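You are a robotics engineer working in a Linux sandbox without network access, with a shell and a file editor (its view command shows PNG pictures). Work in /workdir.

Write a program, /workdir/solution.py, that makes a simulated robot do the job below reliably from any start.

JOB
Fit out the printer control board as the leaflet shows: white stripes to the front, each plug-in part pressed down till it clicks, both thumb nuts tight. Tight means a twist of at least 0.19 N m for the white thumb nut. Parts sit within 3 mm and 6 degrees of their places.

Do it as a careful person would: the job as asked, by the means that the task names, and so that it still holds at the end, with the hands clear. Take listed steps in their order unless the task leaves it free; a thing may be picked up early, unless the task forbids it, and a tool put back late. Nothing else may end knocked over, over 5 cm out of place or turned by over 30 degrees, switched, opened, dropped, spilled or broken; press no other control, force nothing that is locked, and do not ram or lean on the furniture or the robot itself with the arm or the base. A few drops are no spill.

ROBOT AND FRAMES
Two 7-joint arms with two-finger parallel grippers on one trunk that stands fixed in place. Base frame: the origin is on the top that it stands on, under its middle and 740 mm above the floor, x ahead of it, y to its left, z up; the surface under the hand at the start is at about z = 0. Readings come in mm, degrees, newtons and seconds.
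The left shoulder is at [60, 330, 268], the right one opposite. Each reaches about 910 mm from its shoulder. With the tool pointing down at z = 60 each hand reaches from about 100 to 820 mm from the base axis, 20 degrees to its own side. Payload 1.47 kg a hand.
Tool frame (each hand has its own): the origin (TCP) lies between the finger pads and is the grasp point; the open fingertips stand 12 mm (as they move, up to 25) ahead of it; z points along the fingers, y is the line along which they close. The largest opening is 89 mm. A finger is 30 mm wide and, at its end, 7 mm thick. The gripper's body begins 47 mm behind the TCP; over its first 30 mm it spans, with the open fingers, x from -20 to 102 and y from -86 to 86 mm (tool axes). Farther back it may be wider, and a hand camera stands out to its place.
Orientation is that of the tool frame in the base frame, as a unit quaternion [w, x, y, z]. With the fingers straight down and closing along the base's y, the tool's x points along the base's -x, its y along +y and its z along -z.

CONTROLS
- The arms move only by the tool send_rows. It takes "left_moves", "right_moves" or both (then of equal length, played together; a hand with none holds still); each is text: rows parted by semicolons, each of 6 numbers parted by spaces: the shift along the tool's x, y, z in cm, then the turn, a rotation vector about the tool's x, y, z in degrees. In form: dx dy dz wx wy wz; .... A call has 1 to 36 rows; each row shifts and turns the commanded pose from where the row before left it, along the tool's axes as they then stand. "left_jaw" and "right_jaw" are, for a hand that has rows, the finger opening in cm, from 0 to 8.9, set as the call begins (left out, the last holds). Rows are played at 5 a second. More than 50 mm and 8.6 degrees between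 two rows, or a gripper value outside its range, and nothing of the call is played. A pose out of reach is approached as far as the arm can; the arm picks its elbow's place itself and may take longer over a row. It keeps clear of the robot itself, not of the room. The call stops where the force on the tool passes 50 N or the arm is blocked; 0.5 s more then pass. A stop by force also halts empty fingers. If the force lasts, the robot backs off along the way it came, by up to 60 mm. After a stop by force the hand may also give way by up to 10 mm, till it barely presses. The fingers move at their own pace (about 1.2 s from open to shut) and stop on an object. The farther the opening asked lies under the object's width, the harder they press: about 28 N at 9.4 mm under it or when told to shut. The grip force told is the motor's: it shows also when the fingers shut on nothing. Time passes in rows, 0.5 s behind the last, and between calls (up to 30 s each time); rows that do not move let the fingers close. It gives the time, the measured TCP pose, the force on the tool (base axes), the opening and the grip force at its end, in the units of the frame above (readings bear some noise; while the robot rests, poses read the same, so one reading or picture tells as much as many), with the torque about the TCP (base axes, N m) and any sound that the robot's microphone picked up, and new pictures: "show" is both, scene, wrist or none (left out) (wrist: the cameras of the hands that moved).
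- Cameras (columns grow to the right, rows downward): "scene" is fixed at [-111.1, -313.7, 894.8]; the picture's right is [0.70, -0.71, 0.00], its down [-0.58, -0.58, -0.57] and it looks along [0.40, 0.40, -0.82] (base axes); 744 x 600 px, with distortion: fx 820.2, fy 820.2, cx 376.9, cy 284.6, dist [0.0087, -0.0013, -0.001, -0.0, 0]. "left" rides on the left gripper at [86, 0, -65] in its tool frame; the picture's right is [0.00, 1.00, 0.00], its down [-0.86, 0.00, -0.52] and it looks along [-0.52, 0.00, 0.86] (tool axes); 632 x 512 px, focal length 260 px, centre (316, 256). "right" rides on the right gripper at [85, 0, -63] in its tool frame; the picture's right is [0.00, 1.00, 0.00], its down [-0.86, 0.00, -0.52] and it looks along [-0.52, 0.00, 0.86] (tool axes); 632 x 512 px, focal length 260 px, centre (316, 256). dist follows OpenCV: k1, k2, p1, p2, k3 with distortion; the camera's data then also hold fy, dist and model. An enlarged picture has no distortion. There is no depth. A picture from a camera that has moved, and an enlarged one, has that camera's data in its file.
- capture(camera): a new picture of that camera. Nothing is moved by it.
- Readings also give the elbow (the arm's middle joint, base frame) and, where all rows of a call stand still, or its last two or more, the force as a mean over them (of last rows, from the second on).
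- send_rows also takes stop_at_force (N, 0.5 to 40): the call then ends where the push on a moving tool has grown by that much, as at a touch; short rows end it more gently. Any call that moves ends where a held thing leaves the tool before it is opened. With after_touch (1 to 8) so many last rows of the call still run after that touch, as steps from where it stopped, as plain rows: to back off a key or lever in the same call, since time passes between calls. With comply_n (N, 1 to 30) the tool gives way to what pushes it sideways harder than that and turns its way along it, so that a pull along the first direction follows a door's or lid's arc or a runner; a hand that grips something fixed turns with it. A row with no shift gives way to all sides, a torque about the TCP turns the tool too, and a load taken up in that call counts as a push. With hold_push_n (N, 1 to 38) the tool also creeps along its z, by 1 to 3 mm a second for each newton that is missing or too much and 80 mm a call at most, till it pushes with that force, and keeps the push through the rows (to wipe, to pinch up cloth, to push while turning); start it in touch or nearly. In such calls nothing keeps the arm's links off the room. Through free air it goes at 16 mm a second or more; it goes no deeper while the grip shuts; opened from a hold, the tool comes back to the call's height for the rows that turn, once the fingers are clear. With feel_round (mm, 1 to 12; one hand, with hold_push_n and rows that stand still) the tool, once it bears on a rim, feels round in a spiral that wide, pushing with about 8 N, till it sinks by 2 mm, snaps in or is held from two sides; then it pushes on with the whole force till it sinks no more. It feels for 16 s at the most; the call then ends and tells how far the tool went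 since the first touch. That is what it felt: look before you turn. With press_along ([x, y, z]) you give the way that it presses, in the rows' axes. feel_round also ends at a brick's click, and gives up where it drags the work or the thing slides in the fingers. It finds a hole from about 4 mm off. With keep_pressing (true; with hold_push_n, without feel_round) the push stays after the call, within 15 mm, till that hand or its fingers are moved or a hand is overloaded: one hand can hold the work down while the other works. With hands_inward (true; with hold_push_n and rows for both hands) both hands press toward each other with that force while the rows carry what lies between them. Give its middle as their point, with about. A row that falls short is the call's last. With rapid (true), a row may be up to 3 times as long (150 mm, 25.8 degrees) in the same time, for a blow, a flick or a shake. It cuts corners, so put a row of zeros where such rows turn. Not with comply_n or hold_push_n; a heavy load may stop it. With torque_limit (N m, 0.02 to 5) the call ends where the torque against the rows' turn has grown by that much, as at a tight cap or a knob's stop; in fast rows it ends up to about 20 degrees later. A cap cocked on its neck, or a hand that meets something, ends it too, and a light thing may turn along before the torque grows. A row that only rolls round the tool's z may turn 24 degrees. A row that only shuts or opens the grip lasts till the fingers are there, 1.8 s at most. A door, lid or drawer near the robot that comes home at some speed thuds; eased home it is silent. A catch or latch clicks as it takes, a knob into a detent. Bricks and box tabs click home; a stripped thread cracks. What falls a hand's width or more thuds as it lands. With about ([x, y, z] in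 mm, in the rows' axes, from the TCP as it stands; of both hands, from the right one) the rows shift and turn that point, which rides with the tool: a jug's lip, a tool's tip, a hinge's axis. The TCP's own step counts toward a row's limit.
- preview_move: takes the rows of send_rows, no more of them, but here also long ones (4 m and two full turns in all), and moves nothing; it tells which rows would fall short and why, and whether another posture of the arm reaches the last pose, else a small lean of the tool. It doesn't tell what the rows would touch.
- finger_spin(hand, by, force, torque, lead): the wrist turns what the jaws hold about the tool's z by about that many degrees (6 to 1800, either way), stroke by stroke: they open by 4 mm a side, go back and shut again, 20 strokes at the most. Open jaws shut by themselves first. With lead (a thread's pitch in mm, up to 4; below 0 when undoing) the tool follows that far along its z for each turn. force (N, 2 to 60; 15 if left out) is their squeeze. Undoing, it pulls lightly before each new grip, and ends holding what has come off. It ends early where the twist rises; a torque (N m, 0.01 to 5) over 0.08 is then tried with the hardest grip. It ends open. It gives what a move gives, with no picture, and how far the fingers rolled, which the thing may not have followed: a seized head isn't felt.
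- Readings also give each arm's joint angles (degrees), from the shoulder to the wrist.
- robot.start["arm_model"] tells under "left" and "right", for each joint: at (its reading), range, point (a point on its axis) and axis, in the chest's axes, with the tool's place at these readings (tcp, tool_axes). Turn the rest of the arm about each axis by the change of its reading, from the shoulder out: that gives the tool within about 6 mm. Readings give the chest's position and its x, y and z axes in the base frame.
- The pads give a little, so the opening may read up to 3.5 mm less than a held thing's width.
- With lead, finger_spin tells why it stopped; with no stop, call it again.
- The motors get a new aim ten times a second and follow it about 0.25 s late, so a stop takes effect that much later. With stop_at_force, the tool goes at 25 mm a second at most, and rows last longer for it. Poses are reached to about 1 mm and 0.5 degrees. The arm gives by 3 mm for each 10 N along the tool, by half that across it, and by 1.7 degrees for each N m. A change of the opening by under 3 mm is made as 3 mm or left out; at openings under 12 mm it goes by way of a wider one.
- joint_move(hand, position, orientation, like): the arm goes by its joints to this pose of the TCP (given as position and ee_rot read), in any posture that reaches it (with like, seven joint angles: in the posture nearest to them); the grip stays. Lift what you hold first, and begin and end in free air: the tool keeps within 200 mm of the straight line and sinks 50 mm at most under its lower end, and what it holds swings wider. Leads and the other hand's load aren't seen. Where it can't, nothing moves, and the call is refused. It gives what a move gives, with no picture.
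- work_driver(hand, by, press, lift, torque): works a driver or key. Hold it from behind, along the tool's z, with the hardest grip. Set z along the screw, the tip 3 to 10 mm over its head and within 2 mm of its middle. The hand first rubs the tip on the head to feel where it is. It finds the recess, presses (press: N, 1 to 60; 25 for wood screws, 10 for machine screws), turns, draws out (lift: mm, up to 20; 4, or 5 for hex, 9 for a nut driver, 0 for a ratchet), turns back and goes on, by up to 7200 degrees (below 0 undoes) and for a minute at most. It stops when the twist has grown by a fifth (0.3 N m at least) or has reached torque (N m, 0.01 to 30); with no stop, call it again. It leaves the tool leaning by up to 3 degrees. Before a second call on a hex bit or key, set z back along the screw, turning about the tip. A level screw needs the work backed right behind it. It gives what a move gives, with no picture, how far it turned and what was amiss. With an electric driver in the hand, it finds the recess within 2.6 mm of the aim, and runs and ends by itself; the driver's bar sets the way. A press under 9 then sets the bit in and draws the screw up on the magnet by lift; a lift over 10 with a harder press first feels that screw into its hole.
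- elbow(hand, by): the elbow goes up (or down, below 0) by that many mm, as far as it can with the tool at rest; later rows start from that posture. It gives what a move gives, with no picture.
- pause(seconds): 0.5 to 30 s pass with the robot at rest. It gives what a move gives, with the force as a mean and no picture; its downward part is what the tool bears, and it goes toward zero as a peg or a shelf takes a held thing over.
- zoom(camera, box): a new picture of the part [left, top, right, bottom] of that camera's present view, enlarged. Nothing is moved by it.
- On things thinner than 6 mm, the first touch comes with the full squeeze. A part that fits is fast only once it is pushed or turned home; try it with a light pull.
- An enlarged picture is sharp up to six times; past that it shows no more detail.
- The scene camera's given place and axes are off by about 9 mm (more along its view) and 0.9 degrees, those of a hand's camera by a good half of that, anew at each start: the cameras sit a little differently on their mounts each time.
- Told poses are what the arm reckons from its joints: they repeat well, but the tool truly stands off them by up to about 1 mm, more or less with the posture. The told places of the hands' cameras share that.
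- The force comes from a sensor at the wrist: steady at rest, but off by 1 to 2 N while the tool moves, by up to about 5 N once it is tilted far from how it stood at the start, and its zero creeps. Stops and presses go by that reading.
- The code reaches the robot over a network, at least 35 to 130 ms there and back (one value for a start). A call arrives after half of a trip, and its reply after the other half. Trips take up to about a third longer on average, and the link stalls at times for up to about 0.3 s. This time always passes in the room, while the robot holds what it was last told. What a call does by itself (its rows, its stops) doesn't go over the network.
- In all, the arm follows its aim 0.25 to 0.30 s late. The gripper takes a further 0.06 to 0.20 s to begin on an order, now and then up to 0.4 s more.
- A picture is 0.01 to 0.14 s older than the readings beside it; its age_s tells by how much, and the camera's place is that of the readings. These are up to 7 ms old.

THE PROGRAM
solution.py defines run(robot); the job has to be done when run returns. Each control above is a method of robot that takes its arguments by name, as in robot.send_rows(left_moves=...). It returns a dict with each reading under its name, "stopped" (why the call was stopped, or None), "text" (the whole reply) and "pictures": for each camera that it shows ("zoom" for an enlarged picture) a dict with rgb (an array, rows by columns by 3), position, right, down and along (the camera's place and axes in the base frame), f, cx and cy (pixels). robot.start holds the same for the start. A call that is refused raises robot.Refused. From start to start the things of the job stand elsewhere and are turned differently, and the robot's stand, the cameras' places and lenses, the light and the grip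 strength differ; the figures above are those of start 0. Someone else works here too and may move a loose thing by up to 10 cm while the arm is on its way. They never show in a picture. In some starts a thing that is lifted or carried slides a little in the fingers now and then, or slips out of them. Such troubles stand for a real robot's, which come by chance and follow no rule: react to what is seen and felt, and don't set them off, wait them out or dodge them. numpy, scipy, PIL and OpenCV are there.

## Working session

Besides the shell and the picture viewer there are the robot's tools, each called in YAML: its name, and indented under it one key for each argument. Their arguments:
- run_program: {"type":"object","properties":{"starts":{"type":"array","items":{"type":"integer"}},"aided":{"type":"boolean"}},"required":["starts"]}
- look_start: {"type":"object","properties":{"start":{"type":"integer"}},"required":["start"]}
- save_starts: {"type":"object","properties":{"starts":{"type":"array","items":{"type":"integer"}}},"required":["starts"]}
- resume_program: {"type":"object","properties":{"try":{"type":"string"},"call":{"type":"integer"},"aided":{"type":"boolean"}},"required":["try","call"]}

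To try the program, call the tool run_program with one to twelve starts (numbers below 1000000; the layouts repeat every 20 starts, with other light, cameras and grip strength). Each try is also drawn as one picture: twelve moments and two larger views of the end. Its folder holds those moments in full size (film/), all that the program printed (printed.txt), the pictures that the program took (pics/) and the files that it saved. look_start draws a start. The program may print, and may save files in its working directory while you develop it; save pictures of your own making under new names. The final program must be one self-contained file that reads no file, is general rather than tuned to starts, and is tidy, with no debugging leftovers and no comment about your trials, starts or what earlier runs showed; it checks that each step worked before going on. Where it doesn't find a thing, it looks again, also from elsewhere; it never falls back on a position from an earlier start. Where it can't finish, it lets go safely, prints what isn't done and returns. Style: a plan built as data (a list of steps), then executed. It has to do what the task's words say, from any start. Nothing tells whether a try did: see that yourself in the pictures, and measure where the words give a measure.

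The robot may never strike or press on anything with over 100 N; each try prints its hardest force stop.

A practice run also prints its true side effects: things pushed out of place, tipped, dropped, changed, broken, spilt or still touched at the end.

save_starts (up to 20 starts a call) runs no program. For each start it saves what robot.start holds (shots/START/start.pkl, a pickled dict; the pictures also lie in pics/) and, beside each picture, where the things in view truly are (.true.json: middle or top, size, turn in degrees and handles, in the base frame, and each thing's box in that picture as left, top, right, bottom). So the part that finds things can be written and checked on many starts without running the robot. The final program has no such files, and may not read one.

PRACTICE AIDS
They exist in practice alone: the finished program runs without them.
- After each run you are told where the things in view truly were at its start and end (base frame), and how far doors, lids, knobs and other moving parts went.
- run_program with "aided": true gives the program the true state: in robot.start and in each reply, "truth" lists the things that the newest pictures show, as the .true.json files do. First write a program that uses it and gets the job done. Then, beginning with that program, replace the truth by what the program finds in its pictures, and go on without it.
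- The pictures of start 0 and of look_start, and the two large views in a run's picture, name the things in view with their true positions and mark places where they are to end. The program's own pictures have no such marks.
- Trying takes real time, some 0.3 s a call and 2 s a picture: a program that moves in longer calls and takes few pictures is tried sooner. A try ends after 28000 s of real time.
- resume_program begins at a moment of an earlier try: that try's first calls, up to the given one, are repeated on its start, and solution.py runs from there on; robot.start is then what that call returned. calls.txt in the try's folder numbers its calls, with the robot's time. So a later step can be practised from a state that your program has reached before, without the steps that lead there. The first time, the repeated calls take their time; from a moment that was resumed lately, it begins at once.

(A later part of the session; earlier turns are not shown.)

```bash
cd /workdir && cat dev/src/60_lookout.py dev/src/70_grips.py
```

```text
# ---------------------------------------------------------------- looking round

STATIONS = ((480, 100), (150, 120), (240, 340), (490, 350), (660, 130))
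Overview = namedtuple("Overview", "arm view hidden table light")


def cube_round(point, half_side):
    return np.array(list(itertools.product((-1, 1), repeat=3))) * half_side + point


def mount_from_fingers(arm, view):
    """The camera's mount, from where the open fingers show in its picture."""
    sight = Sight(view, fingers_shape(arm.opening), lambda values: inverse(arm.mount @ twist(values)))
    fit = fit_edges([sight], (8, 8, 8, 0.1, 0.1, 0.3), (15, 12, 8, 5, 3, 2, 1, 0.7))
    return arm.mount @ twist(fit.values * (fit.support() > 0.4))


class Lookout:
    """Keeps the room's list of things true to what the hands' cameras see."""

    def __init__(self, rig):
        self.rig, self.room = rig, rig.room
        self.board = None
        self.room.open_up(lambda points: gap_between(np.pad(points, ((0, 0), (0, 1)))[:, None], rig.stand[rig.stand[:, 2] < 330]) < 45)

    def others(self, arm, view, point, without=()):
        """The known shapes that may hide a point or show behind it, each with its placing in the view."""
        near = [(thing.kind.shape, thing.pose) for thing in self.room.things
                if thing not in without and thing.distance(point[None])[0] < 50]
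        near += [(fingers_shape(hand.opening), hand.pose) for hand in self.rig.arms
                 if hand is arm or np.linalg.norm(hand.pose[:3, 3] - point) < 100]
        return [(shape, inverse(view.pose) @ pose) for shape, pose in near]

    def is_over_board(self, point):
        return self.board.distance(np.array([[*point[:2], 5]]))[0] < -4

    def overview(self, arm):
        """A whole picture and what its pixels show. It also sets the camera's colour balance."""
        view = self.rig.look(arm)
        hidden = ball_silhouettes(view, np.r_[MAST, arm.column, arm.balls(arm.joints[None])[0][0], self.rig.other(arm).body()])
        hidden |= grown(silhouette(view, fingers_shape(arm.opening).solids, arm.pose), 5)
        hidden[int(view.project(carry(arm.pose, (22, 0, -32)))[1]):] = True
        table = self.room.bare_table(view, hidden)
        if table.mean() > 0.05:
            arm.gains = PAINTS["table"] / np.median(view.rgb[table], axis=0)
            view = View(view.picture, arm.pose, arm.mount, arm.gains)
        return Overview(arm, view, hidden, table, table_light(view, table))

    def study(self, overview, kinds, point, known=None):
        """The thing of one of these kinds at a point, from an enlarged picture and those of a known thing; or None."""
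        column, row = np.clip(overview.view.project(point), 0, overview.view.size - 1).astype(int)
        half_side = max(kind.shape.radius for kind in kinds) * 0.7 + 10
        view = self.rig.zoom(overview.arm, cube_round(point, half_side), overview.light[row, column])
        if view is None:
            return None
        shots = [Shot(view, self.others(overview.arm, view, point, without=[known]))]
        levels = (0, PCB_TOP, SOCKET_TOP) if self.board and self.is_over_board(point) else (0,)
        thing = recognise(shots + list(known.shots[:2] if known else ()), kinds, point, levels, known)
        if known and known.shots and not (thing and thing.quality > SURE):
            thing = max([thing, recognise(shots, kinds, point, levels, known)], key=lambda found: found.quality if found else 0)
        return thing if thing and thing.quality > LIKELY else None

    def review(self, overview, is_wanted):
        """Forgets the things that are gone from their places, and studies anew those that are wanted or unsure."""
        view, seen = overview.view, []
        for thing in [thing for thing in self.room.things if not thing.fixed]:
            outline = silhouette(view, thing.kind.shape.solids, thing.pose)
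            if thing not in self.room.things or outline.sum() < 20 or not view.shows(view.project(thing.middle), 10) or overview.hidden[outline].mean() > 0.3:
                continue
            if overview.table[outline].mean() > 0.5:
                self.room.things.remove(thing)
                self.room.last_seen[thing.kind] = thing.middle
            elif is_wanted(thing):
                again = self.study(overview, lookalikes(thing.kind), thing.middle, thing)
                if again:
                    vars(thing).update(vars(again))
                    self.room.note(thing)
                    seen.append(thing)
        return seen

    def discover(self, overview, within, sought):
        """Studies the spots of colour that no known thing explains; on the board, only those like the kind sought."""
        view, tried = overview.view, []
        masks, board = paint_masks(view, overview.light), silhouette(view, BOARD.shape.solids, self.board.pose)
        for name in masks:
            alike = [solid for solid in BOARD.shape.solids if solid.paint == PAINT[{"red": "pcb"}.get(name, name)]]
            masks[name] &= ~grown(silhouette(view, alike, self.board.pose) if sought and sought.colours.startswith(name) else board, 3)
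        while True:
            new = ~grown(self.room.silhouettes(view, [self.board]) | overview.hidden, 3)
            spots = spots_in(view, {name: mask & new for name, mask in masks.items()}, overview.table | board)
            spot = next((spot for spot in spots if kinds_like(spot) and within(spot.point)
                         and all(np.linalg.norm(spot.point - point) > 12 for point in tried)), None)
            if spot is None:
                return
            tried.append(spot.point)
            thing = self.study(overview, kinds_like(spot), spot.point)
            if thing:
                self.room.note(thing)

    def scan(self, arm, centre, radius, is_wanted=Thing.is_doubtful, sought=None):
        """Takes in what the camera sees within a radius of the centre. Returns the known things that it saw anew."""
        def within(point):
            return np.linalg.norm((point - centre)[:2]) < radius

        overview = self.overview(arm)
        seen = self.review(overview, lambda thing: within(thing.middle) and is_wanted(thing))
        self.discover(overview, within, sought)
        unconfirmed = [thing for thing in self.room.things if len(thing.shots) == 1 and not thing.fixed]
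        known = grown(self.room.silhouettes(overview.view, unconfirmed), 7)
        self.room.carve(overview.view, (overview.table | known) & ~overview.hidden)
        return [thing for thing in seen if thing in self.room.things]

    def tour(self, offset=(0, 0)):
        """Takes each camera over its half of the table, and yields its arm at each station."""
        for arm in self.rig.arms:
            self.rig.step_aside(self.rig.other(arm))
            for x, y in np.add(STATIONS, offset):
                station = np.array([min(x, self.room.far_edge() - 80), y * np.sign(arm.points[0, 1]), 470])
                if self.rig.go_to_any(arm, viewpoints(arm, station, 0)):
                    yield arm

    def find_board(self):
        for arm in itertools.chain(self.rig.arms, self.tour(), self.tour((-40, -60))):
            _, view, hidden, table, light = overview = self.overview(arm)
            self.room.carve(view, table)
            for spot in spots_in(view, {"red": grown(paint_masks(view, light)["red"] & ~hidden, 3)}, table):
                board = 130 < spot.length < 210 and self.study(overview, [BOARD], spot.point)
                if board:
                    board.fixed = True
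                    return board
        raise Trouble("the board is nowhere to be seen")

    def calibrate(self):
        """Finds the board, and how the cameras truly sit, from pictures of the board and of the fingers."""
        rig, arms = self.rig, self.rig.arms
        for arm in arms:
            rig.glide(arm, shift(0, 0, max(400 - arm.pose[2, 3], 0)) @ arm.pose, pace=45, opening=WIDEST)
            arm.mount = mount_from_fingers(arm, rig.look(arm))
        self.board = board = self.find_board()
        self.room.things.append(board)
        sights, sigmas = [], [3, 3, 3, 0.6, 0.6, 0.6] * 2 + [10, 10, 1, 0.1, 0.1, 3] + [0.15, 0.15, 0.3, 2, 2, 2] * 2

        def add_sights(arm, first):
            own = 6 * arms.index(arm)
            view = rig.zoom(arm, carry(board.pose, BOARD.shape.corners[:8]))
            overview = self.overview(arm)
            self.room.carve(overview.view, overview.table)
            sights.append(Sight(overview.view, fingers_shape(arm.opening), lambda values: inverse(
                arm.mount @ twist(values[own:][:6])) @ about(Z * 5, twist(values[18 + own:][:6]))))
            sights.append(Sight(view, BOARD.shape, lambda values: inverse(
                shift(values[first:][:3]) @ view.pose @ twist(values[own:][:6])) @ board.pose @ twist(values[12:18])))
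            sigmas.extend([0.3] * 3)

        for arm in arms:
            rig.step_aside(rig.other(arm))
            for bearing in (-85, 0, 85):
                if rig.go_to_any(arm, viewpoints(arm, board.middle, 450, 20, (bearing - 20, bearing, bearing + 20))):
                    add_sights(arm, len(sigmas))
        fit = fit_edges(sights, sigmas, (6, 4, 2.5, 1.5, 1, 0.7))
        log("calib", fit.values[:30].reshape(-1, 6), fit.values[30:], fit.support())
        if fit.support() < 0.4:
            raise Trouble("the cameras could not be calibrated on the board")
        for index, arm in enumerate(arms):
            arm.mount = arm.mount @ twist(fit.values[6 * index:][:6])
        board.pose = board.pose @ twist(fit.values[12:18])

    def survey(self):
        for arm in self.tour():
            self.scan(arm, np.clip(carry(arm.pose, arm.mount[:3, 3]) - X * 30, -270, (400, 270, 0)), 230)

    def circle(self, point):
        """Takes a camera round a point, and yields its arm at each place from which it looks at the point."""
        rig = self.rig
        for slant, bearing in ((12, 0), (28, 180), (28, 90), (28, 270), (35, 0)):
            strokes = [[pose] for distance in (340, 420)
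                       for pose in viewpoints(rig.arms[0], point, distance, slant, bearing + np.array((-30, 0, 30)))]
            approach = rig.best_approach([arm for arm in rig.arms if not arm.load], strokes, np.repeat((0, 1.5), 3), WIDEST)
            if approach:
                rig.get_to(approach, WIDEST)
                yield approach.arm

    def loose(self, kind):
        """The loose things of a kind: first any that lies on the board, then the surest."""
        things = [thing for thing in self.room.things if thing.kind is kind and not thing.fixed and thing.quality > LIKELY]
        return sorted(things, key=lambda thing: -thing.quality - self.is_over_board(thing.middle))

    def find(self, kind, count):
        """The loose things of a kind. While fewer than count are known, it searches, first where one was last seen."""
        places = [self.room.last_seen[kind]] if kind in self.room.last_seen else []
        similar = [thing for thing in self.room.things if thing.kind in lookalikes(kind) and not thing.fixed]
        places += [thing.middle for thing in similar if thing.is_doubtful()] + [self.board.middle]
        looks = itertools.chain(*map(self.circle, places), self.tour((-40, -60)), self.tour((50, 110)))
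        while len(self.loose(kind)) < count and (arm := next(looks, None)):
            self.scan(arm, arm.gaze(), 260, lambda thing: thing.kind in lookalikes(kind), kind)
        if not self.loose(kind):
            raise Trouble(f"no {kind.name} is to be found")
        return self.loose(kind)

    def shows_in_place(self, arm, thing, tolerance=2.5):
        """Whether the thing shows where it should be, and no better when turned round."""
        view = self.rig.zoom(arm, cube_round(thing.middle, thing.kind.shape.radius * 0.7 + 10))
        shots = [Shot(view, self.others(arm, view, thing.middle, [thing]))]
        found, *twins = (refine(shots, Thing(thing.kind, thing.pose @ turn(Z, angle)), (0.7, 0.7, 0.7, 2, 2, 2), (2, 1.2, 0.7, 0.5))
                         for angle in (0, *thing.kind.twins))
        log(" in place", dump("sights", [(view, thing.kind.shape, inverse(view.pose) @ found.pose, shots[0].others)]),
            difference(thing.pose, found.pose), [(round(t.quality, 2), round(t.weight)) for t in (found, *twins)])
        return (found.quality > 0.3 and np.linalg.norm(found.middle - thing.middle) < tolerance
                and all(twin.merit() < 1.3 * found.merit() for twin in twins))

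    def watch(self, arm):
        """Brings the other hand's camera to where it sees the arm's load from another side. Returns that arm, or None."""
        helper, point = self.rig.other(arm), carry(arm.pose, arm.load.middle)
        bearings = heading(arm.pose[:3, 0]) + np.arange(-100, 101, 20)
        poses = [pose for distance in (250, 310, 380) for pose in viewpoints(helper, point, distance, 60, bearings)]
        lines = np.linspace(point, [carry(pose, helper.mount[:3, 3]) for pose in poses], 20, axis=1)[:, 3:]
        hidden = self.room.distance_to_unknown(lines.reshape(-1, 3)).reshape(len(poses), -1).min(1) < 5
        self.rig.set_jaws(helper, WIDEST)
        return helper if self.rig.go_to_any(helper, poses, np.repeat((0, 1, 2), len(bearings)) + 9 * hidden) else None

    def find_load(self, arm, helper=None, on_board=False):
        """Finds how the load lies between the flat pads, where it can slide and turn in their plane but hardly skew.

        Returns its pose as the helper reckons it, and the board's pose as the arm reckons it.
        """
        load, board = arm.load, self.board
        kind, centre, shots = load.kind, carry(arm.pose, load.middle), []
        axes = shift(load.middle) @ aligning(Z, (load.middle - arm.mount[:3, 3]) * (1, 0, 1))
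        spots = [(x, 0, 0) for x, _ in STUDS.values()] if kind is BRIDGE else [kind.shape.middle]
        for hand, spot in itertools.product([arm, helper] if helper else [arm], spots):
            point = carry(arm.pose @ load.pose, spot)
            view = self.rig.zoom(hand, cube_round(point - 8 * on_board * Z, min(kind.shape.radius * 0.7, 25) + 7 + 8 * on_board))
            if view:
                shots.append((hand, view, self.others(hand, view, point), self.others(hand, view, point, [board])))

        # The values: slide across and along the line of sight, turn, two skews, the cameras' errors, the board's twist.
        def slid(values, skewed=1):
            move = twist([values[0], 0, values[1], values[3] * skewed, values[2], values[4] * skewed])
            return arm.pose @ axes @ move @ inverse(axes)

        def board_pose(values):
            return about(centre, twist(values[9:])) @ board.pose

        def placing(hand, view, pose_for):
            return lambda values: (inverse(view.pose) @ shift(arm.pose[:3, 1] * values[5] if hand is arm else values[6:9])
                                   @ pose_for(values))

        def fitted(guess, depth_sigma):
            sights = [Sight(view, kind.shape, placing(hand, view, lambda values: slid(values) @ guess), others)
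                      for hand, view, others, _ in shots]
            if on_board:
                sights += [Sight(view, BOARD.shape, placing(hand, view, board_pose), others + [(kind.shape, sight.placing(np.zeros(15)))])
                           for (hand, view, _, others), sight in zip(shots, sights)]
            skew = 0.1 if on_board else 1.2
            fit = fit_edges(sights, (3, depth_sigma, 5, skew, skew, 0.4, *[0.7] * 6, 0.2, 0.2, 0.2), (3, 2, 1.2, 0.7, 0.5, 0.4))
            found = Thing(kind, inverse(arm.pose) @ slid(fit.values, 0) @ guess, fit.support(slice(len(shots))))
            found.weight = sum(colour_match(sight.view, sight.others, Thing(kind, sight.view.pose @ sight.placing(fit.values)))[0]
                               for sight in sights[:len(shots)]) + 1
            found.sights = [(s.view, s.shape, s.placing(fit.values), s.others) for s in sights]  # dev
            return found, fit.values

        tries = [fitted(load.pose @ turn(Z, angle), 3 if helper else 0.25) for angle in (0, *kind.twins * (not on_board))]
        if len(tries) > 1: log("  twins", [(round(t.quality, 2), round(t.weight)) for t, _ in tries])
        found, values = max(tries, key=lambda tried: tried[0].merit())
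        if found.quality < 0.65 or abs(values[0]) > 1 or abs(values[2]) > 3:
            log("  slid?", dump("sights", found.sights), values[:3], round(found.quality, 2), bool(helper))
            if on_board and not helper and self.watch(arm):
                return self.find_load(arm, self.rig.other(arm), on_board)
            others = [fitted(inverse(arm.pose) @ slid([*start, 0, 0]) @ found.pose, 3)
                      for start in itertools.product((0, -4, 4), (0, -4, 4), (0, -16, 16))]
            better = [tried for tried in others if tried[0].quality > found.quality + (0 if helper else 0.15)]
            found, values = max(better + [(found, values)], key=lambda tried: tried[0].merit() * tried[0].quality)
        log("  load", dump("sights", found.sights), difference(load.pose, found.pose), values[3:6],
            values[6:9] if helper else "", values[9:12] if on_board else "", round(found.quality, 2))
        if found.quality < 0.4:
            load.quality = 0
            raise Trouble(f"the {kind.name} lies askew in the fingers")
        arm.load = found
        return shift(values[6:9]) @ arm.pose @ found.pose, board_pose(values)


# ---------------------------------------------------------------- grips

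Grip = namedtuple("Grip", "tool width contact")
PAD = np.float32([(-15, -30), (15, -30), (15, 0), (-15, 0)])


def grip_on(kind, along, camera_side, tip):
    """The tool's pose in the thing's frame, with the fingertips level with tip and centred on what lies between them."""
    axes, spans = tool_frame(along, camera_side, tip), []
    for solid in kind.shape.solids:
        corners = carry(inverse(axes), solid.corners)
        outline = cv2.convexHull(np.float32(corners[:, ::2]))
        if cv2.intersectConvexConvex(outline, PAD)[0] > 0.2:
            spans.append((corners[:, 1].min(), corners[:, 1].max(), cv2.intersectConvexConvex(outline, PAD - np.float32((0, 1.2)))[0]))
    low, high, area = np.transpose(spans or [(0, 0, 0)])
    width = high.max() - low.min()
    contact = min(area[low < low.min() + 0.3].sum(), area[high > high.max() - 0.3].sum())
    return Grip(axes @ shift(0, (low.min() + high.max()) / 2, -tip_reach(width)), width, contact)


@functools.cache
def head_grips(kind):
    """Grips from above, closing front to back: those in which a part is fitted."""
    return [grip_on(kind, -Z, carry(turn(Z, bearing), X), (x, 0, z))
            for x, z in kind.head for bearing in range(0, 360, min(kind.period, 180))]


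@functools.cache
def foot_grips(kind):
    """Grips from the side or from below that leave the head free for the other hand."""
    grips = []
    for side, slope in itertools.product((X, -X, Y, -Y), range(0, 91 * bool(kind.waist), 15)):
        lean = turn(np.cross(Z, side), slope)
        along, camera_side = carry(lean, -side), carry(lean, -Z)
        reach = kind.shape.corners @ side
        for depth in [*(reach.min() + np.array([-3, 0.4, 1.2, 2.5, 4.5, 7, 10])), -FINGER_HALF_WIDTH]:
            grips.append(grip_on(kind, along, camera_side, side * depth + Z * kind.waist + camera_side * FINGER_HALF_WIDTH))
    return [grip for grip in grips if grip.contact > 10 and grip.width < WIDEST - 12]


def shifting_grips(thing):
    """Any grips from about above, to take a thing to where it can be gripped better."""
    kind, up, grips = thing.kind, thing.pose[2, :3], []
    for closing in (X, -X, Y, -Y, Z, -Z):
        if abs(closing @ up) < 0.7:
            for lean, aside, deep in itertools.product((0, -20, 20), (0, -0.55, 0.55, -0.85, 0.85), (4, 7, 10, 13.5)):
                along = carry(turn(closing, lean), unit(closing * (closing @ up) - up))
                camera_side = np.cross(closing, along)
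                top = ((kind.shape.corners - kind.shape.middle) @ along).min()
                tip = kind.shape.middle + camera_side * aside * kind.shape.radius + along * (top + deep)
                grips.append(grip_on(kind, along, camera_side, tip))
    return [grip for grip in grips if grip.contact > 4 and grip.width < WIDEST - 12]


def grips_from_above(thing, grips):
    """Those of the grips in which the hand comes from about above, with its fingers clear of the table."""
    return [grip for grip in grips if angle_between((thing.pose @ grip.tool)[:3, 2], -Z) < 42
            and carry(thing.pose @ grip.tool, finger_balls(grip.width)[:, :3])[:, 2].min() > 1.2]


def held(kind, grip, seen):
    """The thing in the tool's frame, once the pads have squared it up. Before that, it was seen at a pose there."""
    load = Thing(kind, inverse(grip.tool))
    load.pose = shift((carry(seen, kind.shape.middle) - load.middle) * (1, 0, 1)) @ load.pose
    return load


def finger_room(room, tool, width, gap, without):
    """How far the fingers stay from other things as they come in with a gap on each side, and close."""
    way_in = np.array([tool @ shift(0, 0, -back) for back in (0, 12, 25)])
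    balls = np.r_[placed_balls(way_in, finger_balls(width + 2 * gap)), placed_balls(tool[None], finger_balls(width))]
    return room.clearance(balls, without, floor=-100).min()


def free_head_grips(giver):
    """The grips in which the other hand could take the giver's load by its head."""
    kind, fingers, grips = giver.load.kind, fingers_shape(giver.opening), []
    for grip, raised in itertools.product(head_grips(kind), (0, 1.5)):
        tool = giver.load.pose @ grip.tool @ shift(0, 0, -raised)
        points = np.concatenate([carry(tool, finger_balls(grip.width + wider)[:, :3]) for wider in (0, 7, 14)])
        if angle_between(tool[:3, 2], Z) > 75 and tool[0, 2] > -0.3 and fingers.distance(points).min() > 1.8:
            grips.append(grip._replace(tool=grip.tool @ shift(0, 0, -raised)))
    return [grip for grip in grips if apart(grip.tool, grips[0].tool)[0] < 0.5]
```

```bash
cd /workdir && cat dev/src/40_room.py dev/src/45_recognise.py
```

```text
# ---------------------------------------------------------------- what is on the table

LIKELY, SURE = 0.45, 0.65


@dataclass(eq=False)
class Thing:
    kind: Kind
    pose: np.ndarray
    quality: float = 1.0
    weight: float = 0.0
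    fixed: bool = False
    shots: tuple = ()

    @property
    def middle(self):
        return carry(self.pose, self.kind.shape.middle)

    def distance(self, points):
        return self.kind.shape.distance(carry(inverse(self.pose), points))

    def overlaps(self, other):
        cores = [solid.corners.mean(0) for solid in self.kind.shape.solids] + [self.kind.shape.middle]
        return np.mean(other.distance(carry(self.pose, cores)) < -0.5) > 0.2 or np.linalg.norm(self.middle - other.middle) < 8

    def merit(self):
        return self.weight * (0.3 + self.quality)

    def is_doubtful(self):
        return self.quality < SURE or len(self.shots) < 2


def grown(mask, by):
    return cv2.dilate(mask.astype(np.uint8), cv2.getStructuringElement(cv2.MORPH_ELLIPSE, (2 * by + 1,) * 2)) > 0


def silhouette(view, solids, pose):
    mask = np.zeros(view.rgb.shape[:2], np.uint8)
    for solid in solids:
        in_camera = carry(inverse(view.pose) @ pose, solid.corners)
        if in_camera[:, 2].min() > 10:
            cv2.fillConvexPoly(mask, cv2.convexHull(view.pixels(in_camera).round().astype(np.int32)), 1)
    return mask > 0


def ball_silhouettes(view, balls):
    mask = np.zeros(view.rgb.shape[:2], np.uint8)
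    around = unit(np.array([p for p in itertools.product((-1, 0, 1), repeat=3) if any(p)]))
    for ball in balls:
        in_camera = carry(inverse(view.pose), ball[:3] + around * ball[3] * 1.08)
        in_camera = in_camera[in_camera[:, 2] > 10]
        if len(in_camera) > 2:
            cv2.fillConvexPoly(mask, cv2.convexHull(view.pixels(in_camera).round().astype(np.int32)), 1)
    return mask > 0


def smooth_regions(view, hidden):
    """The wide regions of a picture that hold no edge, widest first."""
    logs = np.log(view.blurred(1.2) + 10)
    slope = np.hypot(*(cv2.Sobel(logs, cv2.CV_32F, *order) / 8 for order in ((1, 0), (0, 1)))).max(2)
    regions, count = ndimage.label(~grown(slope > 0.022, 1) & ~hidden)
    areas = np.bincount(regions.ravel(), minlength=count + 1)[1:]
    return [regions == index + 1 for index in np.argsort(-areas) if areas[index] > 300]


class Room:
    """The things that are known, and a grid of cells for all else.

    A cell is blocked if the table was never seen through it and it rests on blocked cells.
    Where the table was last seen straight ahead, a wall may stand.
    """

    CELL, CORNER, COUNTS = 6.0, np.array((-30, -660, 3)), (125, 220, 48)

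    def __init__(self):
        self.things, self.last_seen = [], {}
        self.unseen = np.ones(self.COUNTS, bool)
        self.blocked = self.skin = None

    def note(self, thing):
        """Lists a thing, unless a likelier one takes up its place."""
        others = [other for other in self.things if other is not thing]
        rivals = [other for other in others if thing.overlaps(other) or other.overlaps(thing)]
        wins = all(not other.fixed and other.merit() < thing.merit() for other in rivals)
        self.things = [other for other in others if other not in rivals] + [thing] if wins else others

    def centres(self, cells):
        return np.argwhere(cells) * self.CELL + self.CORNER

    def open_up(self, is_free):
        for index, layer in enumerate(self.unseen):
            layer[layer] = ~is_free(self.centres(layer[None]) + X * index * self.CELL)
        self.skin = None

    def far_edge(self):
        return self.CORNER[0] + self.CELL * np.flatnonzero((~self.unseen[..., 0]).sum(1) > 2).max()

    def carve(self, view, clear_pixels):
        def is_free(points):
            pixels = view.project(points).round().astype(int)
            shown = view.shows(pixels)
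            shown[shown] = clear_pixels[pixels[shown, 1], pixels[shown, 0]]
            return shown
        self.open_up(is_free)

    def cells_of(self, points):
        return tuple(np.clip(((points - self.CORNER) / self.CELL).round().astype(int), 0, np.subtract(self.COUNTS, 1)).T)

    def silhouettes(self, view, without=()):
        masks = [silhouette(view, thing.kind.shape.solids, thing.pose) for thing in self.things if thing not in without]
        return np.any(masks + [np.zeros(view.rgb.shape[:2], bool)], axis=0)

    def bare_table(self, view, hidden):
        """The pixels that show the table: smooth regions over ground known to be free and, from afar, the widest."""
        mask, covered = np.zeros(hidden.shape, bool), self.silhouettes(view)
        for region in smooth_regions(view, hidden):
            ground = view.on_level(np.argwhere(region)[::25, ::-1], 0)
            on_grid = (np.abs((ground - self.CORNER)[:, :2] / self.CELL / self.COUNTS[:2] - 0.5) < 0.5).all(1)
            widest = not mask.any() and view.pose[2, 3] > 350 and region.mean() > 0.1 and on_grid.mean() > 0.6
            if covered[region].mean() < 0.6 and (widest or (on_grid & ~self.unseen[self.cells_of(ground)]).mean() > 0.6):
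                mask |= region
        return mask

    def distance_to_unknown(self, points):
        if self.skin is None:
            self.blocked = self.unseen.copy()
            for layer in range(1, self.COUNTS[2]):
                self.blocked[..., layer] &= grown(self.blocked[..., layer - 1], 1)
            self.skin = cKDTree(self.centres(self.blocked & ~ndimage.binary_erosion(self.blocked)))
        distance = np.minimum(self.skin.query(points, distance_upper_bound=110)[0], 110)
        inside = self.blocked[self.cells_of(points)] & (points[:, 2] < self.COUNTS[2] * self.CELL)
        return np.where(inside, -distance, distance - self.CELL / 3)

    def distance_to_things(self, points, without=()):
        distance = np.full(len(points), 110.0)
        for thing in self.things:
            near = np.linalg.norm(points - thing.middle, axis=1) < thing.kind.shape.radius + 80
            if thing not in without and near.any():
                distance[near] = np.minimum(distance[near], thing.distance(points[near]))
        return distance

    def clearance(self, balls, without=(), floor=0.0):
        """How far each ball (x, y, z, radius) is from everything on the table, and from the level of the floor."""
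        points = balls[..., :3].reshape(-1, 3)
        distance = np.minimum.reduce([points[:, 2] - floor, self.far_edge() - points[:, 0],
                                      self.distance_to_unknown(points), self.distance_to_things(points, without)])
        return distance.reshape(balls.shape[:-1]) - balls[..., 3]


# ---------------------------------------------------------------- recognising things

LOG_PAINTS = np.log(np.array(list(PAINTS.values()), np.float32) + 10)
SHINY = np.array([name in ("pale", "white", "gold", "brass") for name in PAINTS])
Spot = namedtuple("Spot", "paint point length")
Shot = namedtuple("Shot", "view others")


def paint_costs(rgb):
    """How badly each paint explains each colour, allowing for shade and glare."""
    logs = np.log(rgb + 10)

    def costs(paint_logs, shade_slack):
        own, seen = hue(paint_logs), hue(logs)
        size, along = (own * own).sum(1), seen @ own.T
        strength = np.clip(along / np.maximum(size, 1e-6), 0.45, 1.4)
        off_hue = (seen * seen).sum(-1, keepdims=True) - 2 * strength * along + strength ** 2 * size
        brighter = logs.mean(-1, keepdims=True) - paint_logs.mean(1)
        off_light = np.maximum((brighter - 0.3) / 0.2 * ~SHINY, (-brighter - 0.45) / shade_slack).clip(0)
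        return off_hue / (0.12 + 0.2 * np.sqrt(size)) ** 2 + off_light ** 2

    plain = costs(LOG_PAINTS, np.where(GREYISH, 0.3, 0.8))
    in_glare = np.where(STRONG_HUE, costs(np.log(np.exp(LOG_PAINTS) + 70), 0.2) + 0.2, np.inf)
    in_glare[..., PAINT["gold"]] = plain[..., PAINT["white"]] + 0.5
    return np.minimum(plain, in_glare)


def table_light(view, table):
    """For each pixel, the colour of the table round it, as a multiple of its usual grey."""
    light, table = view.blurred(0.6) / PAINTS["table"], table[..., None] * np.ones(3)
    sums = [cv2.blur(np.float32(layer), (51, 51)) + 0.002 for layer in (light * table, table)]
    return sums[0] / sums[1]


def paint_masks(view, light):
    """The pixels in each of the paints by which things are spotted."""
    logs = np.log(view.blurred(0.6) / light + 10)
    names = ("green", "purple", "red", "blue", "orange")
    likeness = hue(logs) @ unit(hue(LOG_PAINTS[[PAINT[name] for name in names]])).T
    strong = likeness.max(2) > np.maximum(0.17, 0.85 * np.linalg.norm(hue(logs), axis=2))
    masks = {name: strong & (likeness.argmax(2) == index) for index, name in enumerate(names)}
    masks["red"] &= ~grown(ndimage.binary_erosion(masks["orange"]), 4)
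    masks["white"] = ~strong & (logs.mean(2) > LOG_PAINTS[PAINT["table"], 0] + 0.2)
    return masks


def spots_in(view, masks, ground):
    """The patches of these masks that border on the ground, with their places and lengths; longest first."""
    spots = []
    for name, mask in masks.items():
        patches, _ = ndimage.label(grown(mask, 1))
        for index, window in enumerate(ndimage.find_objects(patches), 1):
            pixels = np.argwhere((patches[window] == index) & mask[window])[:, ::-1] + (window[1].start, window[0].start)
            if len(pixels) < 5:
                continue
            around = tuple(slice(max(span.start - 9, 0), span.stop + 9) for span in window)
            centre, sides, _ = cv2.minAreaRect(np.float32(view.on_level(pixels, 10)[:, :2]))
            if ground[around].mean() > 0.1:
                spots.append(Spot(name, np.r_[centre, 10], max(sides)))
    return sorted(spots, key=lambda spot: -spot.length)


def kinds_like(spot):
    def least_length(kind):
        return 0.35 * kind.shape.radius if kind.shape.radius > 30 else 4
    return [kind for kind in KINDS if spot.paint in kind.colours and least_length(kind) < spot.length < 3.6 * kind.shape.radius]


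def lookalikes(kind):
    return [other for other in KINDS if set(other.colours.split()) & set(kind.colours.split())
            and 0.5 < other.shape.radius / kind.shape.radius < 2]


@functools.cache
def rest_poses(kind):
    """The ways in which the kind can lie on a level, with its middle over the origin."""
    shape, downs = kind.shape, [] if kind.head else [-Z]
    facets = ConvexHull(shape.corners).equations if kind.head else []
    bases = []
    for facet in facets:
        corners = shape.corners[shape.corners @ facet[:3] + facet[3] > -0.1]
        base = cv2.convexHull(np.float32(carry(aligning(facet[:3], Z), corners - shape.middle)[:, :2]))
        if cv2.pointPolygonTest(base, (0, 0), True) > -1 and np.ptp(shape.corners @ facet[:3]) < 50:
            bases.append((cv2.contourArea(base), facet[:3]))
    for area, down in sorted(bases, key=lambda base: -base[0]):
        twins = [carry(turn(Z, angle), down) for angle in range(0, 360, kind.period)]
        if area > 25 and all(angle_between(twin, known) > 20 for twin in twins for known in downs):
            downs.append(down)
    poses = [aligning(down, -Z) @ shift(-shape.middle) for down in downs]
    return [shift(0, 0, -carry(pose, shape.corners)[:, 2].min()) @ pose for pose in poses]


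def rest_ups(kind):
    """The directions in the kind's own frame that can point up while it rests."""
    return [carry(turn(Z, angle), rest[2, :3]) for rest in rest_poses(kind) for angle in range(0, 360, kind.period)]


def pixel_grid(view, point, half_width, step):
    """A square of pixels round a point, step mm apart."""
    scale = view.focal / carry(inverse(view.pose), point)[2]
    steps = np.arange(-int(half_width / step), int(half_width / step) + 1) * step * scale
    return (np.stack(np.meshgrid(steps, steps), -1) + view.project(point)).astype(np.float32), step * scale


def paint_gains(view, grid, stride, point, others, paints):
    """How much better than the known background each paint explains each pixel; nothing where others hide the point.

    A paint earns a part of that where another of the thing's paints would fit, or where nothing known does.
    """
    rgb = cv2.remap(view.blurred(max(round(stride * 0.5), 1) / 2), grid, None, cv2.INTER_LINEAR, borderMode=cv2.BORDER_REPLICATE)
    costs, pixels = paint_costs(rgb).reshape(-1, len(PAINTS)), grid.reshape(-1, 2)
    background, shown = np.minimum(costs[:, PAINT["table"]], 3), view.shows(pixels)
    for shape, placing in others:
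        depth, solid = cast_pixels(view, shape, placing, pixels)
        known = costs[np.arange(len(costs)), shape.paints[solid]]
        background = np.where(np.isfinite(depth), np.minimum(background, known), background)
        shown &= depth > carry(inverse(view.pose), point)[2] - 4
    costs = np.minimum(costs, np.minimum(costs[:, np.unique(paints)].min(1, keepdims=True) + 1.3, 2.4))
    return ((background[:, None] - costs) * shown[:, None]).reshape(*grid.shape[:2], -1).astype(np.float32)


def painted(view, thing, grid):
    depth, solid = cast_pixels(view, thing.kind.shape, inverse(view.pose) @ thing.pose, grid.reshape(-1, 2))
    return np.where(np.isfinite(depth), thing.kind.shape.paints[solid], -1).reshape(grid.shape[:2])


def guesses(view, others, kind, point, level):
    """The likeliest poses of the kind near a point, by sliding its rest poses over the picture."""
    step, slack = kind.shape.radius / 11, 8
    grid, stride = pixel_grid(view, point, step * (12.5 + slack), step / 3)
    gains = ndimage.uniform_filter(paint_gains(view, grid, stride, point, others, kind.shape.paints), (3, 3, 1))
    grid, gains, found = grid[1::3, 1::3], gains[1::3, 1::3], []
    for rest in rest_poses(kind):
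        height, upright = level + carry(rest, kind.shape.middle)[2], abs(rest[2, 2]) > 0.99
        yaws = range(0, kind.period if upright else 360, 15 if kind.shape.radius < 30 else 6)
        tried = []
        for yaw in yaws:
            def lying_at(pixel):
                return Thing(kind, shift(*view.on_level(pixel, height)[0, :2], level) @ turn(Z, yaw) @ rest)
            paints = painted(view, lying_at(view.project(point)), grid[slack:-slack, slack:-slack])
            scores = sum(cv2.matchTemplate(gains[..., paint], np.float32(paints == paint), cv2.TM_CCORR)
                         for paint in np.unique(kind.shape.paints))
            row, column = np.unravel_index(scores.argmax(), scores.shape)
            tried.append((scores.max() * step ** 2, lying_at(grid[row + 12, column + 12])))
        found += [guess for before, guess, after in zip(tried[-1:] + tried, tried, tried[1:] + tried[:1])
                  if guess[0] >= max(before[0], after[0])]
    return found


def colour_match(view, others, thing):
    """The weight of colour that the thing explains in a picture, and its share of what lies there."""
    shape = thing.kind.shape
    step = shape.radius / 32
    grid, stride = pixel_grid(view, thing.middle, shape.radius * 1.1, step)
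    gains, paints = paint_gains(view, grid, stride, thing.middle, others, shape.paints), painted(view, thing, grid)
    weight = max((np.take_along_axis(gains, paints[..., None], 2)[..., 0] * (paints >= 0)).sum(), 0)
    at_best = np.maximum(gains[..., np.unique(shape.paints)].max(2), 0)[grown(paints >= 0, 2)].sum()
    return weight * step ** 2, weight / max(at_best, 1)


def refine(shots, thing, sigmas, reaches):
    """The thing moved onto its edges in these shots. The first counts as exact; the others may be a little off."""
    middle = thing.middle

    def pose_for(values):
        return about(middle, twist(values[:6])) @ thing.pose

    def sight(index, view, others):
        back = inverse(view.pose)
        return Sight(view, thing.kind.shape, others=others, placing=lambda values: back @ shift(
            values[3 * index + 3:][:3] * (index > 0)) @ pose_for(values))

    sights = [sight(index, *shot) for index, shot in enumerate(shots)]
    fit = fit_edges(sights, np.r_[sigmas, [0.4] * 3 * (len(shots) - 1)], reaches)
    found = Thing(thing.kind, pose_for(fit.values), shots=tuple(shots))
    found.weight, share = np.mean([colour_match(*shot, found) for shot in shots], axis=0)
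    found.quality = fit.support() * np.sqrt(share)
    return found


def settled(thing):
    """The thing slid along the line of sight till it lies on the table, if it is about there or under it."""
    kind, sight = thing.kind, thing.middle - thing.shots[0].view.pose[:3, 3]
    lowest = carry(thing.pose, kind.shape.corners)[:, 2].min()
    if lowest < 3:
        thing.quality /= max(1, -lowest / 3)
        up = max(rest_ups(kind) @ thing.pose[:3, :3].T, key=lambda up: up[2])
        if np.radians(angle_between(up, Z)) * kind.shape.radius < 1.8:
            thing.pose = about(thing.middle, aligning(up, Z)) @ thing.pose
        thing.pose = shift(-sight / sight[2] * carry(thing.pose, kind.shape.corners)[:, 2].min()) @ thing.pose
    return thing


def recognise(shots, kinds, point, levels=(0,), known=None):
    """The thing of one of these kinds that explains the shots best near a point, or None."""
    ranked = [sorted(guesses(*shots[0], kind, point, level), key=lambda guess: -guess[0])[:4]
              for kind in kinds for level in levels]
    top, found = max((group[0][0] for group in ranked), default=0), []
    likely = [guess for group in ranked for score, guess in group if score > max(0.6 * group[0][0], 0.35 * top, 1)]
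    for guess in likely + [known] * bool(known):
        size = guess.kind.shape.radius
        sigmas, reaches = (5, 5, 2.5, 150 / size, 150 / size, 12), (size / 14 + 1.5, 2, 1.2, 0.7, 0.5)
        found.append(settled(refine(shots, guess, sigmas, reaches)))
    best = max(found, key=Thing.merit, default=None)
    twins = [Thing(best.kind, best.pose @ turn(Z, angle)) for angle in best.kind.twins] if best else []
    found += [settled(refine(shots, twin, (1, 1, 1, 5, 5, 5), (1.2, 0.7, 0.5))) for twin in twins]
    return max(found, key=Thing.merit, default=None)
```

```bash
cd /workdir && cat dev/src/50_arms.py
```

```text
# ---------------------------------------------------------------- arms

MAST = np.array([(0, 0, 20, 48), (0, 0, 65, 42), (42, 0, 112, 33), (0, 0, 112, 33), (-40, 0, 112, 33), (-75, 0, 112, 42)]
                + [(10 - z / 10, 0, z, 25) for z in range(150, 1000, 30)], float)


def placed_balls(poses, balls):
    centres = np.einsum("nij,mj->nmi", poses[:, :3, :3], balls[:, :3]) + poses[:, None, :3, 3]
    return np.concatenate([centres, np.broadcast_to(balls[:, 3:], (len(poses), len(balls), 1))], axis=2)


def gap_between(balls, others):
    """For each set of balls, its least distance from the others."""
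    gaps = [np.linalg.norm(ball[..., None, :3] - others[..., :3], axis=-1) - ball[..., 3:] - others[..., 3]
            for ball in np.moveaxis(balls, -2, 0)]
    return functools.reduce(np.minimum, gaps).min(-1)


class Arm:
    """One arm: its geometry, its newest readings and what it holds."""

    def __init__(self, name, start):
        self.name = name
        model, chest = start["arm_model"][name], square_frame(start["chest axes"], start["chest position"])
        self.zero, self.limits = np.array(model["at"]), np.array(model["range"])
        self.points, self.axes = carry(chest, model["point"]), unit(model["axis"]) @ chest[:3, :3].T
        self.tool = chest @ square_frame(model["tool_axes"], model["tcp"])
        self.column = np.array([(*self.points[0, :2], z, 56 if z else 66) for z in np.linspace(0, self.points[0, 2], 7)])
        self.read(start)
        self.aim = self.pose
        picture = start["pictures"][name]
        camera = square_frame([picture[axis] for axis in ("right", "down", "along")], picture["position"])
        self.mount, self.gains = inverse(self.pose) @ camera, np.ones(3)
        self.wide = View(picture, self.pose, self.mount)
        self.load = None

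    def read(self, reply):
        w, *xyz = reply[self.name + "_ee_rot"]
        self.pose = frame(Rotation.from_quat([*xyz, w]).as_matrix(), reply[self.name + "_position"])
        self.joints = np.array(reply[self.name + "_joint angles"])
        self.force = np.array(reply[self.name + "_wrist_force"])
        self.opening = max(reply[self.name + "_width"], 0.0)

    def gaze(self):
        """The point of the table that the camera looks at."""
        camera = self.pose @ self.mount
        return camera[:3, 3] - camera[:3, 2] * camera[2, 3] / camera[2, 2]

    def frames(self, postures):
        """For each posture, the tool's pose, and a point on each joint's axis with its direction."""
        angles, moves = np.radians(postures - self.zero), np.tile(np.eye(4), (len(postures), 1, 1))
        points, axes = [], []
        for point, axis, angle in zip(self.points, self.axes, angles.T[..., None, None]):
            points.append(moves[:, :3, :3] @ point + moves[:, :3, 3])
            axes.append(moves[:, :3, :3] @ axis)
            spin = np.zeros((4, 4))
            spin[:3, :3], spin[:3, 3] = np.cross(np.eye(3), axis), np.cross(point, axis)
            moves = moves @ (np.eye(4) + np.sin(angle) * spin + (1 - np.cos(angle)) * (spin @ spin))
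        return moves @ self.tool, np.stack(points, 1), np.stack(axes, 1)

    def solve(self, targets, postures, rounds, easing_rounds=0):
        """Postures that reach the targets, and how freely the tool can move there (0: not reached)."""
        for count in range(rounds):
            tools, points, axes = self.frames(postures)
            turns = Rotation.from_matrix(targets[:, :3, :3] @ tools[:, :3, :3].transpose(0, 2, 1)).as_rotvec()
            error = np.c_[(targets - tools)[:, :3, 3] / 300, turns][..., None]
            effect = np.concatenate([np.cross(axes, tools[:, None, :3, 3] - points) / 300, axes], 2)
            square = effect.transpose(0, 2, 1) @ effect
            ease = -np.radians(postures)[..., None] * np.c_[[0, 0, 0.12, 0, 0.04, 0, 0.04]] * (count < easing_rounds)
            step = ease + effect @ np.linalg.solve(square + 1e-3 * np.eye(6), error - effect.transpose(0, 2, 1) @ ease)
            step = step[..., 0] / np.maximum(1, 2 * np.abs(step).max(1))
            postures = np.clip(postures + np.degrees(step), self.limits[:, 0] + 5, self.limits[:, 1] - 5)
        freedom = np.sqrt(np.abs(np.linalg.eigvalsh(square)[:, 0]))
        return postures, freedom * (np.linalg.norm(error[..., 0], axis=1) < 3e-3)

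    def balls(self, postures, opening=None):
        """For each posture, balls that cover the upper arm, the forearm, the hand, and the fingers with their load."""
        opening = self.opening if opening is None else opening
        tools, points, axes = self.frames(postures)
        shoulder, elbow, wrist = points[:, 1], points[:, 3], points[:, 4]
        back = axes[:, 4] * np.sign((axes[:, 4] * (elbow - wrist)).sum(1))[:, None]
        upper = [shoulder + (elbow - shoulder) * share - axes[:, 1] * aside
                 for share, aside in ((0, 0), (0, 85), (0.3, 70), (0.55, 10), (1, 0))]
        fore = [wrist - axes[:, 5] * 45] + [wrist + back * length for length in (0, 70, 140, 210, 280)]
        links = [np.pad(np.stack(centres, 1), ((0, 0), (0, 0), (0, 1)), constant_values=62) for centres in (upper, fore)]
        ends = [(0, side * (opening / 2 + 4), tip_reach(opening) - 14, 20) for side in (-1, 1)]
        if self.load:
            shape = self.load.kind.shape
            count = int(shape.radius // 20) + 1
            along = shape.middle + np.outer(np.arange(1 - count, count) * 17, X)
            ends += [(*centre, min(shape.radius, 26)) for centre in carry(self.load.pose, along)]
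        return *links, placed_balls(tools, hand_balls(opening)), placed_balls(tools, np.array(ends))

    def body(self, posture=None):
        posture = self.joints if posture is None else posture
        return np.concatenate([self.column] + [balls[0] for balls in self.balls(posture[None])])


Approach = namedtuple("Approach", "cost arm posture poses choice")


class Rig:
    """Plans and makes the moves of both arms, and takes their pictures."""

    def __init__(self, robot):
        self.robot, self.room = robot, Room()
        self.arms = [Arm(name, robot.start) for name in HANDS]
        self.stand = np.concatenate([MAST] + [arm.column for arm in self.arms])
        self.random = np.random.default_rng(0)
        self.clicks = 0

    def other(self, arm):
        return self.arms[arm is self.arms[0]]

    def call(self, control, **arguments):
        reply = getattr(self.robot, control)(**arguments)
        for arm in self.arms:
            arm.read(reply)
        self.clicks += len(re.findall(r"heard:.*(?:snap|click)", reply["text"]))
        for arm in self.arms:
            if arm.load and arm.opening < 2.5:
                kind, arm.load, arm.aim = arm.load.kind, None, arm.pose
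                self.room.last_seen[kind] = arm.pose[:3, 3] * (1, 1, 0)
                raise Trouble(f"the {kind.name} slipped out of the fingers")
        return reply

    # Planning

    def clearance(self, arm, postures, opening=None, other_body=None, close_work=False):
        """For each posture, the arm's distance from all else. Close work leaves the hand's end to finer checks."""
        upper, fore, hand, ends = arm.balls(postures, opening)
        other_body = self.other(arm).body() if other_body is None else other_body
        tool = hand if close_work else np.concatenate([hand, ends], 1)
        moving = np.concatenate([fore, tool], 1)
        hand_gap = self.room.clearance(tool).min(1) + (12 if close_work else 0)
        return np.minimum.reduce([
            hand_gap, self.room.clearance(fore).min(1), gap_between(moving, np.r_[MAST, other_body]),
            gap_between(upper[:, 3:], np.r_[MAST, other_body]), gap_between(tool, arm.column),
            gap_between(tool, upper), gap_between(hand[:, :-2], fore[:, 3:]) + 15])

    def approaches(self, arm, strokes, penalties=0.0, opening=None, other_body=None, seeds=14):
        """For each stroke (a list of poses) that the arm can follow, its best posture at the first; best first."""
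        strokes = np.array(strokes)
        targets = np.repeat(strokes, seeds, axis=0)
        first = self.random.uniform((-160, -60, -70, 60, -150, -40, -170), (160, 40, 70, 170, 150, 110, 170), (len(targets), 7))
        first[::seeds] = arm.joints
        first[1::2, :6] = arm.joints[:6] / 2 + arm.zero[:6] / 2
        first, freedom = arm.solve(targets[:, 0], first, 36, 24)
        rows = np.flatnonzero(freedom > 0.04)
        if not len(rows):
            return []
        first = postures = first[rows]
        choices, worst = rows // seeds, np.zeros(len(rows))
        for index in range(strokes.shape[1]):
            postures, freedom = arm.solve(targets[rows, index], postures, 5)
            gap = self.clearance(arm, postures, opening, other_body, close_work=index > 0)
            slack = np.minimum(postures - arm.limits[:, 0], arm.limits[:, 1] - postures).min(1)
            elbow = arm.frames(postures)[1][:, 3, 2]
            strain = (np.maximum(25 - slack, 0) / 8 + np.maximum(0.2 - freedom, 0) * 20 + np.maximum(480 - elbow, 0) / 60
                      + np.maximum(35 - gap, 0) / 10 + np.maximum(np.abs(postures[:, 2]) - 60, 0) / 20
                      + np.maximum(np.abs(postures[:, 4]) - 120, 0) / 20 + np.maximum(15 - postures[:, 5], 0) / 15)
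            worst = np.maximum(worst, np.where((freedom > 0.04) & (gap > 10) & (slack > 8), strain, np.inf))
        way = np.linalg.norm((first - arm.joints) / (120, 120, 120, 120, 90, 90, 220), axis=1) * (2 if arm.load else 1)
        costs = worst + way + np.broadcast_to(penalties, len(strokes))[choices]
        best = {}
        for row in np.argsort(costs):
            if np.isfinite(costs[row]):
                best.setdefault(choices[row], Approach(costs[row], arm, first[row], strokes[choices[row]], choices[row]))
        return list(best.values())

    def best_approach(self, arms, strokes, penalties=0.0, opening=None, seeds=14):
        """The best approach of any of these arms, given that the other will make way; or None."""
        ranked = [approach for arm in arms for approach in self.approaches(
            arm, strokes, penalties, opening, self.other(arm).column, seeds)]
        return min(ranked, key=lambda approach: approach.cost, default=None)

    def route(self, arm, goal, straight):
        """Postures to pass on the way to the goal: the shortest free way through a web of random ones."""
        ends = np.array([arm.joints, goal])
        margin = min(20, self.clearance(arm, ends).min() - 2)

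        def passable(a, b):
            return self.clearance(arm, np.linspace(a, b, int(np.abs(a - b).max() / 2.5) + 2)).min() > margin

        if straight and passable(*ends):
            return [goal]
        lifts = np.array([shift(0, 0, height) @ pose for height in (60, 140, 240) for pose in arm.frames(ends)[0]])
        raised = arm.solve(lifts, np.tile(ends, (3, 1)), 15)[0]
        for spread in (15, 35, 60):
            shares = self.random.random((150, 1))
            nodes = np.r_[raised, shares * raised[4] + (1 - shares) * raised[5] + self.random.normal(0, spread, (150, 7))]
            nodes = np.clip(nodes, arm.limits[:, 0] + 10, arm.limits[:, 1] - 10)
            nodes = np.r_[ends, nodes[self.clearance(arm, nodes) > margin][:70]]
            lengths, checked = np.linalg.norm(nodes[:, None] - nodes, axis=2) + 20, set()
            lengths[0, 1] = np.inf
            for _ in range(250):
                before, path = dijkstra(lengths, indices=0, return_predecessors=True)[1], [1]
                while path[0] > 0:
                    path.insert(0, before[path[0]])
                if path[0] < 0:
                    break
                unchecked = [leg for leg in zip(path, path[1:]) if leg not in checked]
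                if not unchecked:
                    return list(nodes[path[1:]])
                a, b = unchecked[0]
                checked.add((a, b))
                if not passable(nodes[a], nodes[b]):
                    lengths[a, b] = lengths[b, a] = np.inf
        raise Trouble(f"the {arm.name} arm finds no free way")

    # Moving

    def swing(self, arm, posture, pose):
        """One move by the joints. False if the robot refuses it."""
        *xyz, w = Rotation.from_matrix(pose[:3, :3]).as_quat().tolist()
        try:
            reply = self.call("joint_move", hand=arm.name, position=pose[:3, 3].tolist(), orientation=[w, *xyz],
                              like=posture.tolist())
        except self.robot.Refused:
            return False
        arm.aim = pose
        if reply["stopped"] or apart(arm.pose, pose)[0] > 8:
            arm.aim = arm.pose
            raise Trouble(f"the {arm.name} arm was held up: {reply['stopped']}")
        if np.abs(arm.joints - posture).max() > 10: log("POSTURE", arm.joints, posture)
        return True

    def travel(self, approach):
        arm = approach.arm
        for straight in (True, False, False):
            path = [arm.joints]
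            for posture in self.route(arm, approach.posture, straight):
                path += list(np.linspace(path[-1], posture, int(np.abs(posture - path[-1]).max() // 70) + 2)[1:])
            poses = [*arm.frames(np.array(path))[0][1:-1], approach.poses[0]]
            if all(self.swing(arm, posture, pose) for posture, pose in zip(path[1:], poses)):
                return
        raise Trouble(f"the {arm.name} arm's moves were refused")

    def go_to_any(self, arm, poses, penalties=0.0):
        """Takes the tool to the handiest of these poses; False if it can reach none."""
        for approach in self.approaches(arm, [[pose] for pose in poses], penalties)[:2]:
            try:
                self.travel(approach)
                return True
            except Trouble:
                continue
        return False

    def step_aside(self, arm, body=np.empty((0, 4))):
        """Parks the arm high up on its own side, away from a place that the other's body is about to take."""
        if len(body) and gap_between(arm.body()[len(arm.column) + 3:], body) > 110:
            return
        side = np.sign(arm.points[0, 1])
        places = [(330, 450), (180, 540), (420, 330), (250, 130)]
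        strokes = [[shift(x, side * y, 400) @ turn(Z, yaw) @ DOWN] for x, y in places for yaw in range(0, 360, 60)]
        ranked = self.approaches(arm, strokes, np.repeat(np.arange(len(places)), 6) / 2)
        if len(body):
            ranked.sort(key=lambda a: a.cost - min(gap_between(arm.body(a.posture)[len(arm.column) + 3:], body), 110) / 20)
        if ranked and apart(arm.pose, ranked[0].poses[0])[0] > 20:
            self.travel(ranked[0])

    def get_to(self, approach, opening=None):
        """Has the other arm make way, sets the fingers, and goes to the approach's first pose."""
        arm = approach.arm
        self.step_aside(self.other(arm), arm.body(approach.posture))
        if opening is not None:
            self.set_jaws(arm, opening)
        self.travel(approach)

    def play(self, arm, poses, opening=None, **options):
        """Plays one row for each pose."""
        rows = [difference(a, b) / (10, 10, 10, 1, 1, 1) for a, b in zip([arm.aim, *poses], poses)]
        options[arm.name + "_moves"] = "; ".join(" ".join(f"{value:.4f}" for value in row) for row in rows)
        if opening is not None:
            options[arm.name + "_jaw"] = round(float(np.clip(opening, 0, WIDEST)) / 10, 2)
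        reply = self.call("send_rows", **options)
        astray = apart(poses[-1], arm.pose)[0] > 1.8 + 0.5 * np.linalg.norm(arm.force)
        arm.aim = arm.pose if reply["stopped"] or astray or "hold_push_n" in options else poses[-1]
        if reply["stopped"] and not {"stop_at_force", "feel_round"} & options.keys():
            raise Trouble(f"the {arm.name} arm was held up: {reply['stopped']}")
        return reply

    def glide(self, arm, *waypoints, pace=25, **options):
        """Moves the tool straight through the waypoints, by at most pace mm in each row."""
        poses = [arm.aim]
        for waypoint in waypoints:
            length, angle = apart(poses[-1], waypoint)
            poses += between(poses[-1], waypoint, int(max(length / pace, angle / 6)) + 1)
        for first in range(1, len(poses), 36):
            reply = self.play(arm, poses[first:first + 36], **options)
            if reply["stopped"]:
                break
        return reply

    def back_off(self, arm):
        """Draws the tool back if the hand is close to anything, with its fingers eased if they hold nothing."""
        if self.clearance(arm, arm.joints[None])[0] < 15:
            arm.aim = arm.pose
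            if not arm.load:
                self.set_jaws(arm, arm.opening + 4)
            self.glide(arm, arm.pose @ shift(0, 0, -50), pace=8)

    def set_jaws(self, arm, opening):
        self.play(arm, [arm.aim], opening)
        return arm.opening

    # Looking

    def look(self, arm):
        return View(self.robot.capture(camera=arm.name)["pictures"][arm.name], arm.pose, arm.mount, arm.gains)

    def zoom(self, arm, points, light=1.0):
        """An enlarged picture of these points, or None if the camera does not have their middle in view."""
        in_camera = carry(inverse(arm.pose @ arm.mount), points)
        pixels, size = arm.wide.pixels(in_camera), arm.wide.size
        if in_camera[:, 2].min() < 20 or not arm.wide.shows(pixels.mean(0), 8):
            return None
        span = size * np.clip((np.ptp(pixels, axis=0) / size).max(), 1 / 6, 1)
        corner = np.clip((pixels.min(0) + pixels.max(0) - span) / 2, 0, size - span)
        picture = self.robot.zoom(camera=arm.name, box=np.r_[corner, corner + span].round().astype(int).tolist())
        return View(picture["pictures"]["zoom"], arm.pose, arm.mount, arm.gains / light)


def viewpoints(arm, target, distance, slant=10, bearings=range(0, 360, 45)):
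    """Tool poses from which the camera looks at the target, at a slant from above toward each bearing."""
    poses = []
    for bearing in bearings:
        along = carry(turn(Z, bearing) @ turn(Y, -slant), -Z)
        right = carry(turn(Z, bearing), Y)
        camera = frame(np.c_[right, np.cross(along, right), along], target - along * distance)
        poses.append(camera @ inverse(arm.mount))
    return poses
```

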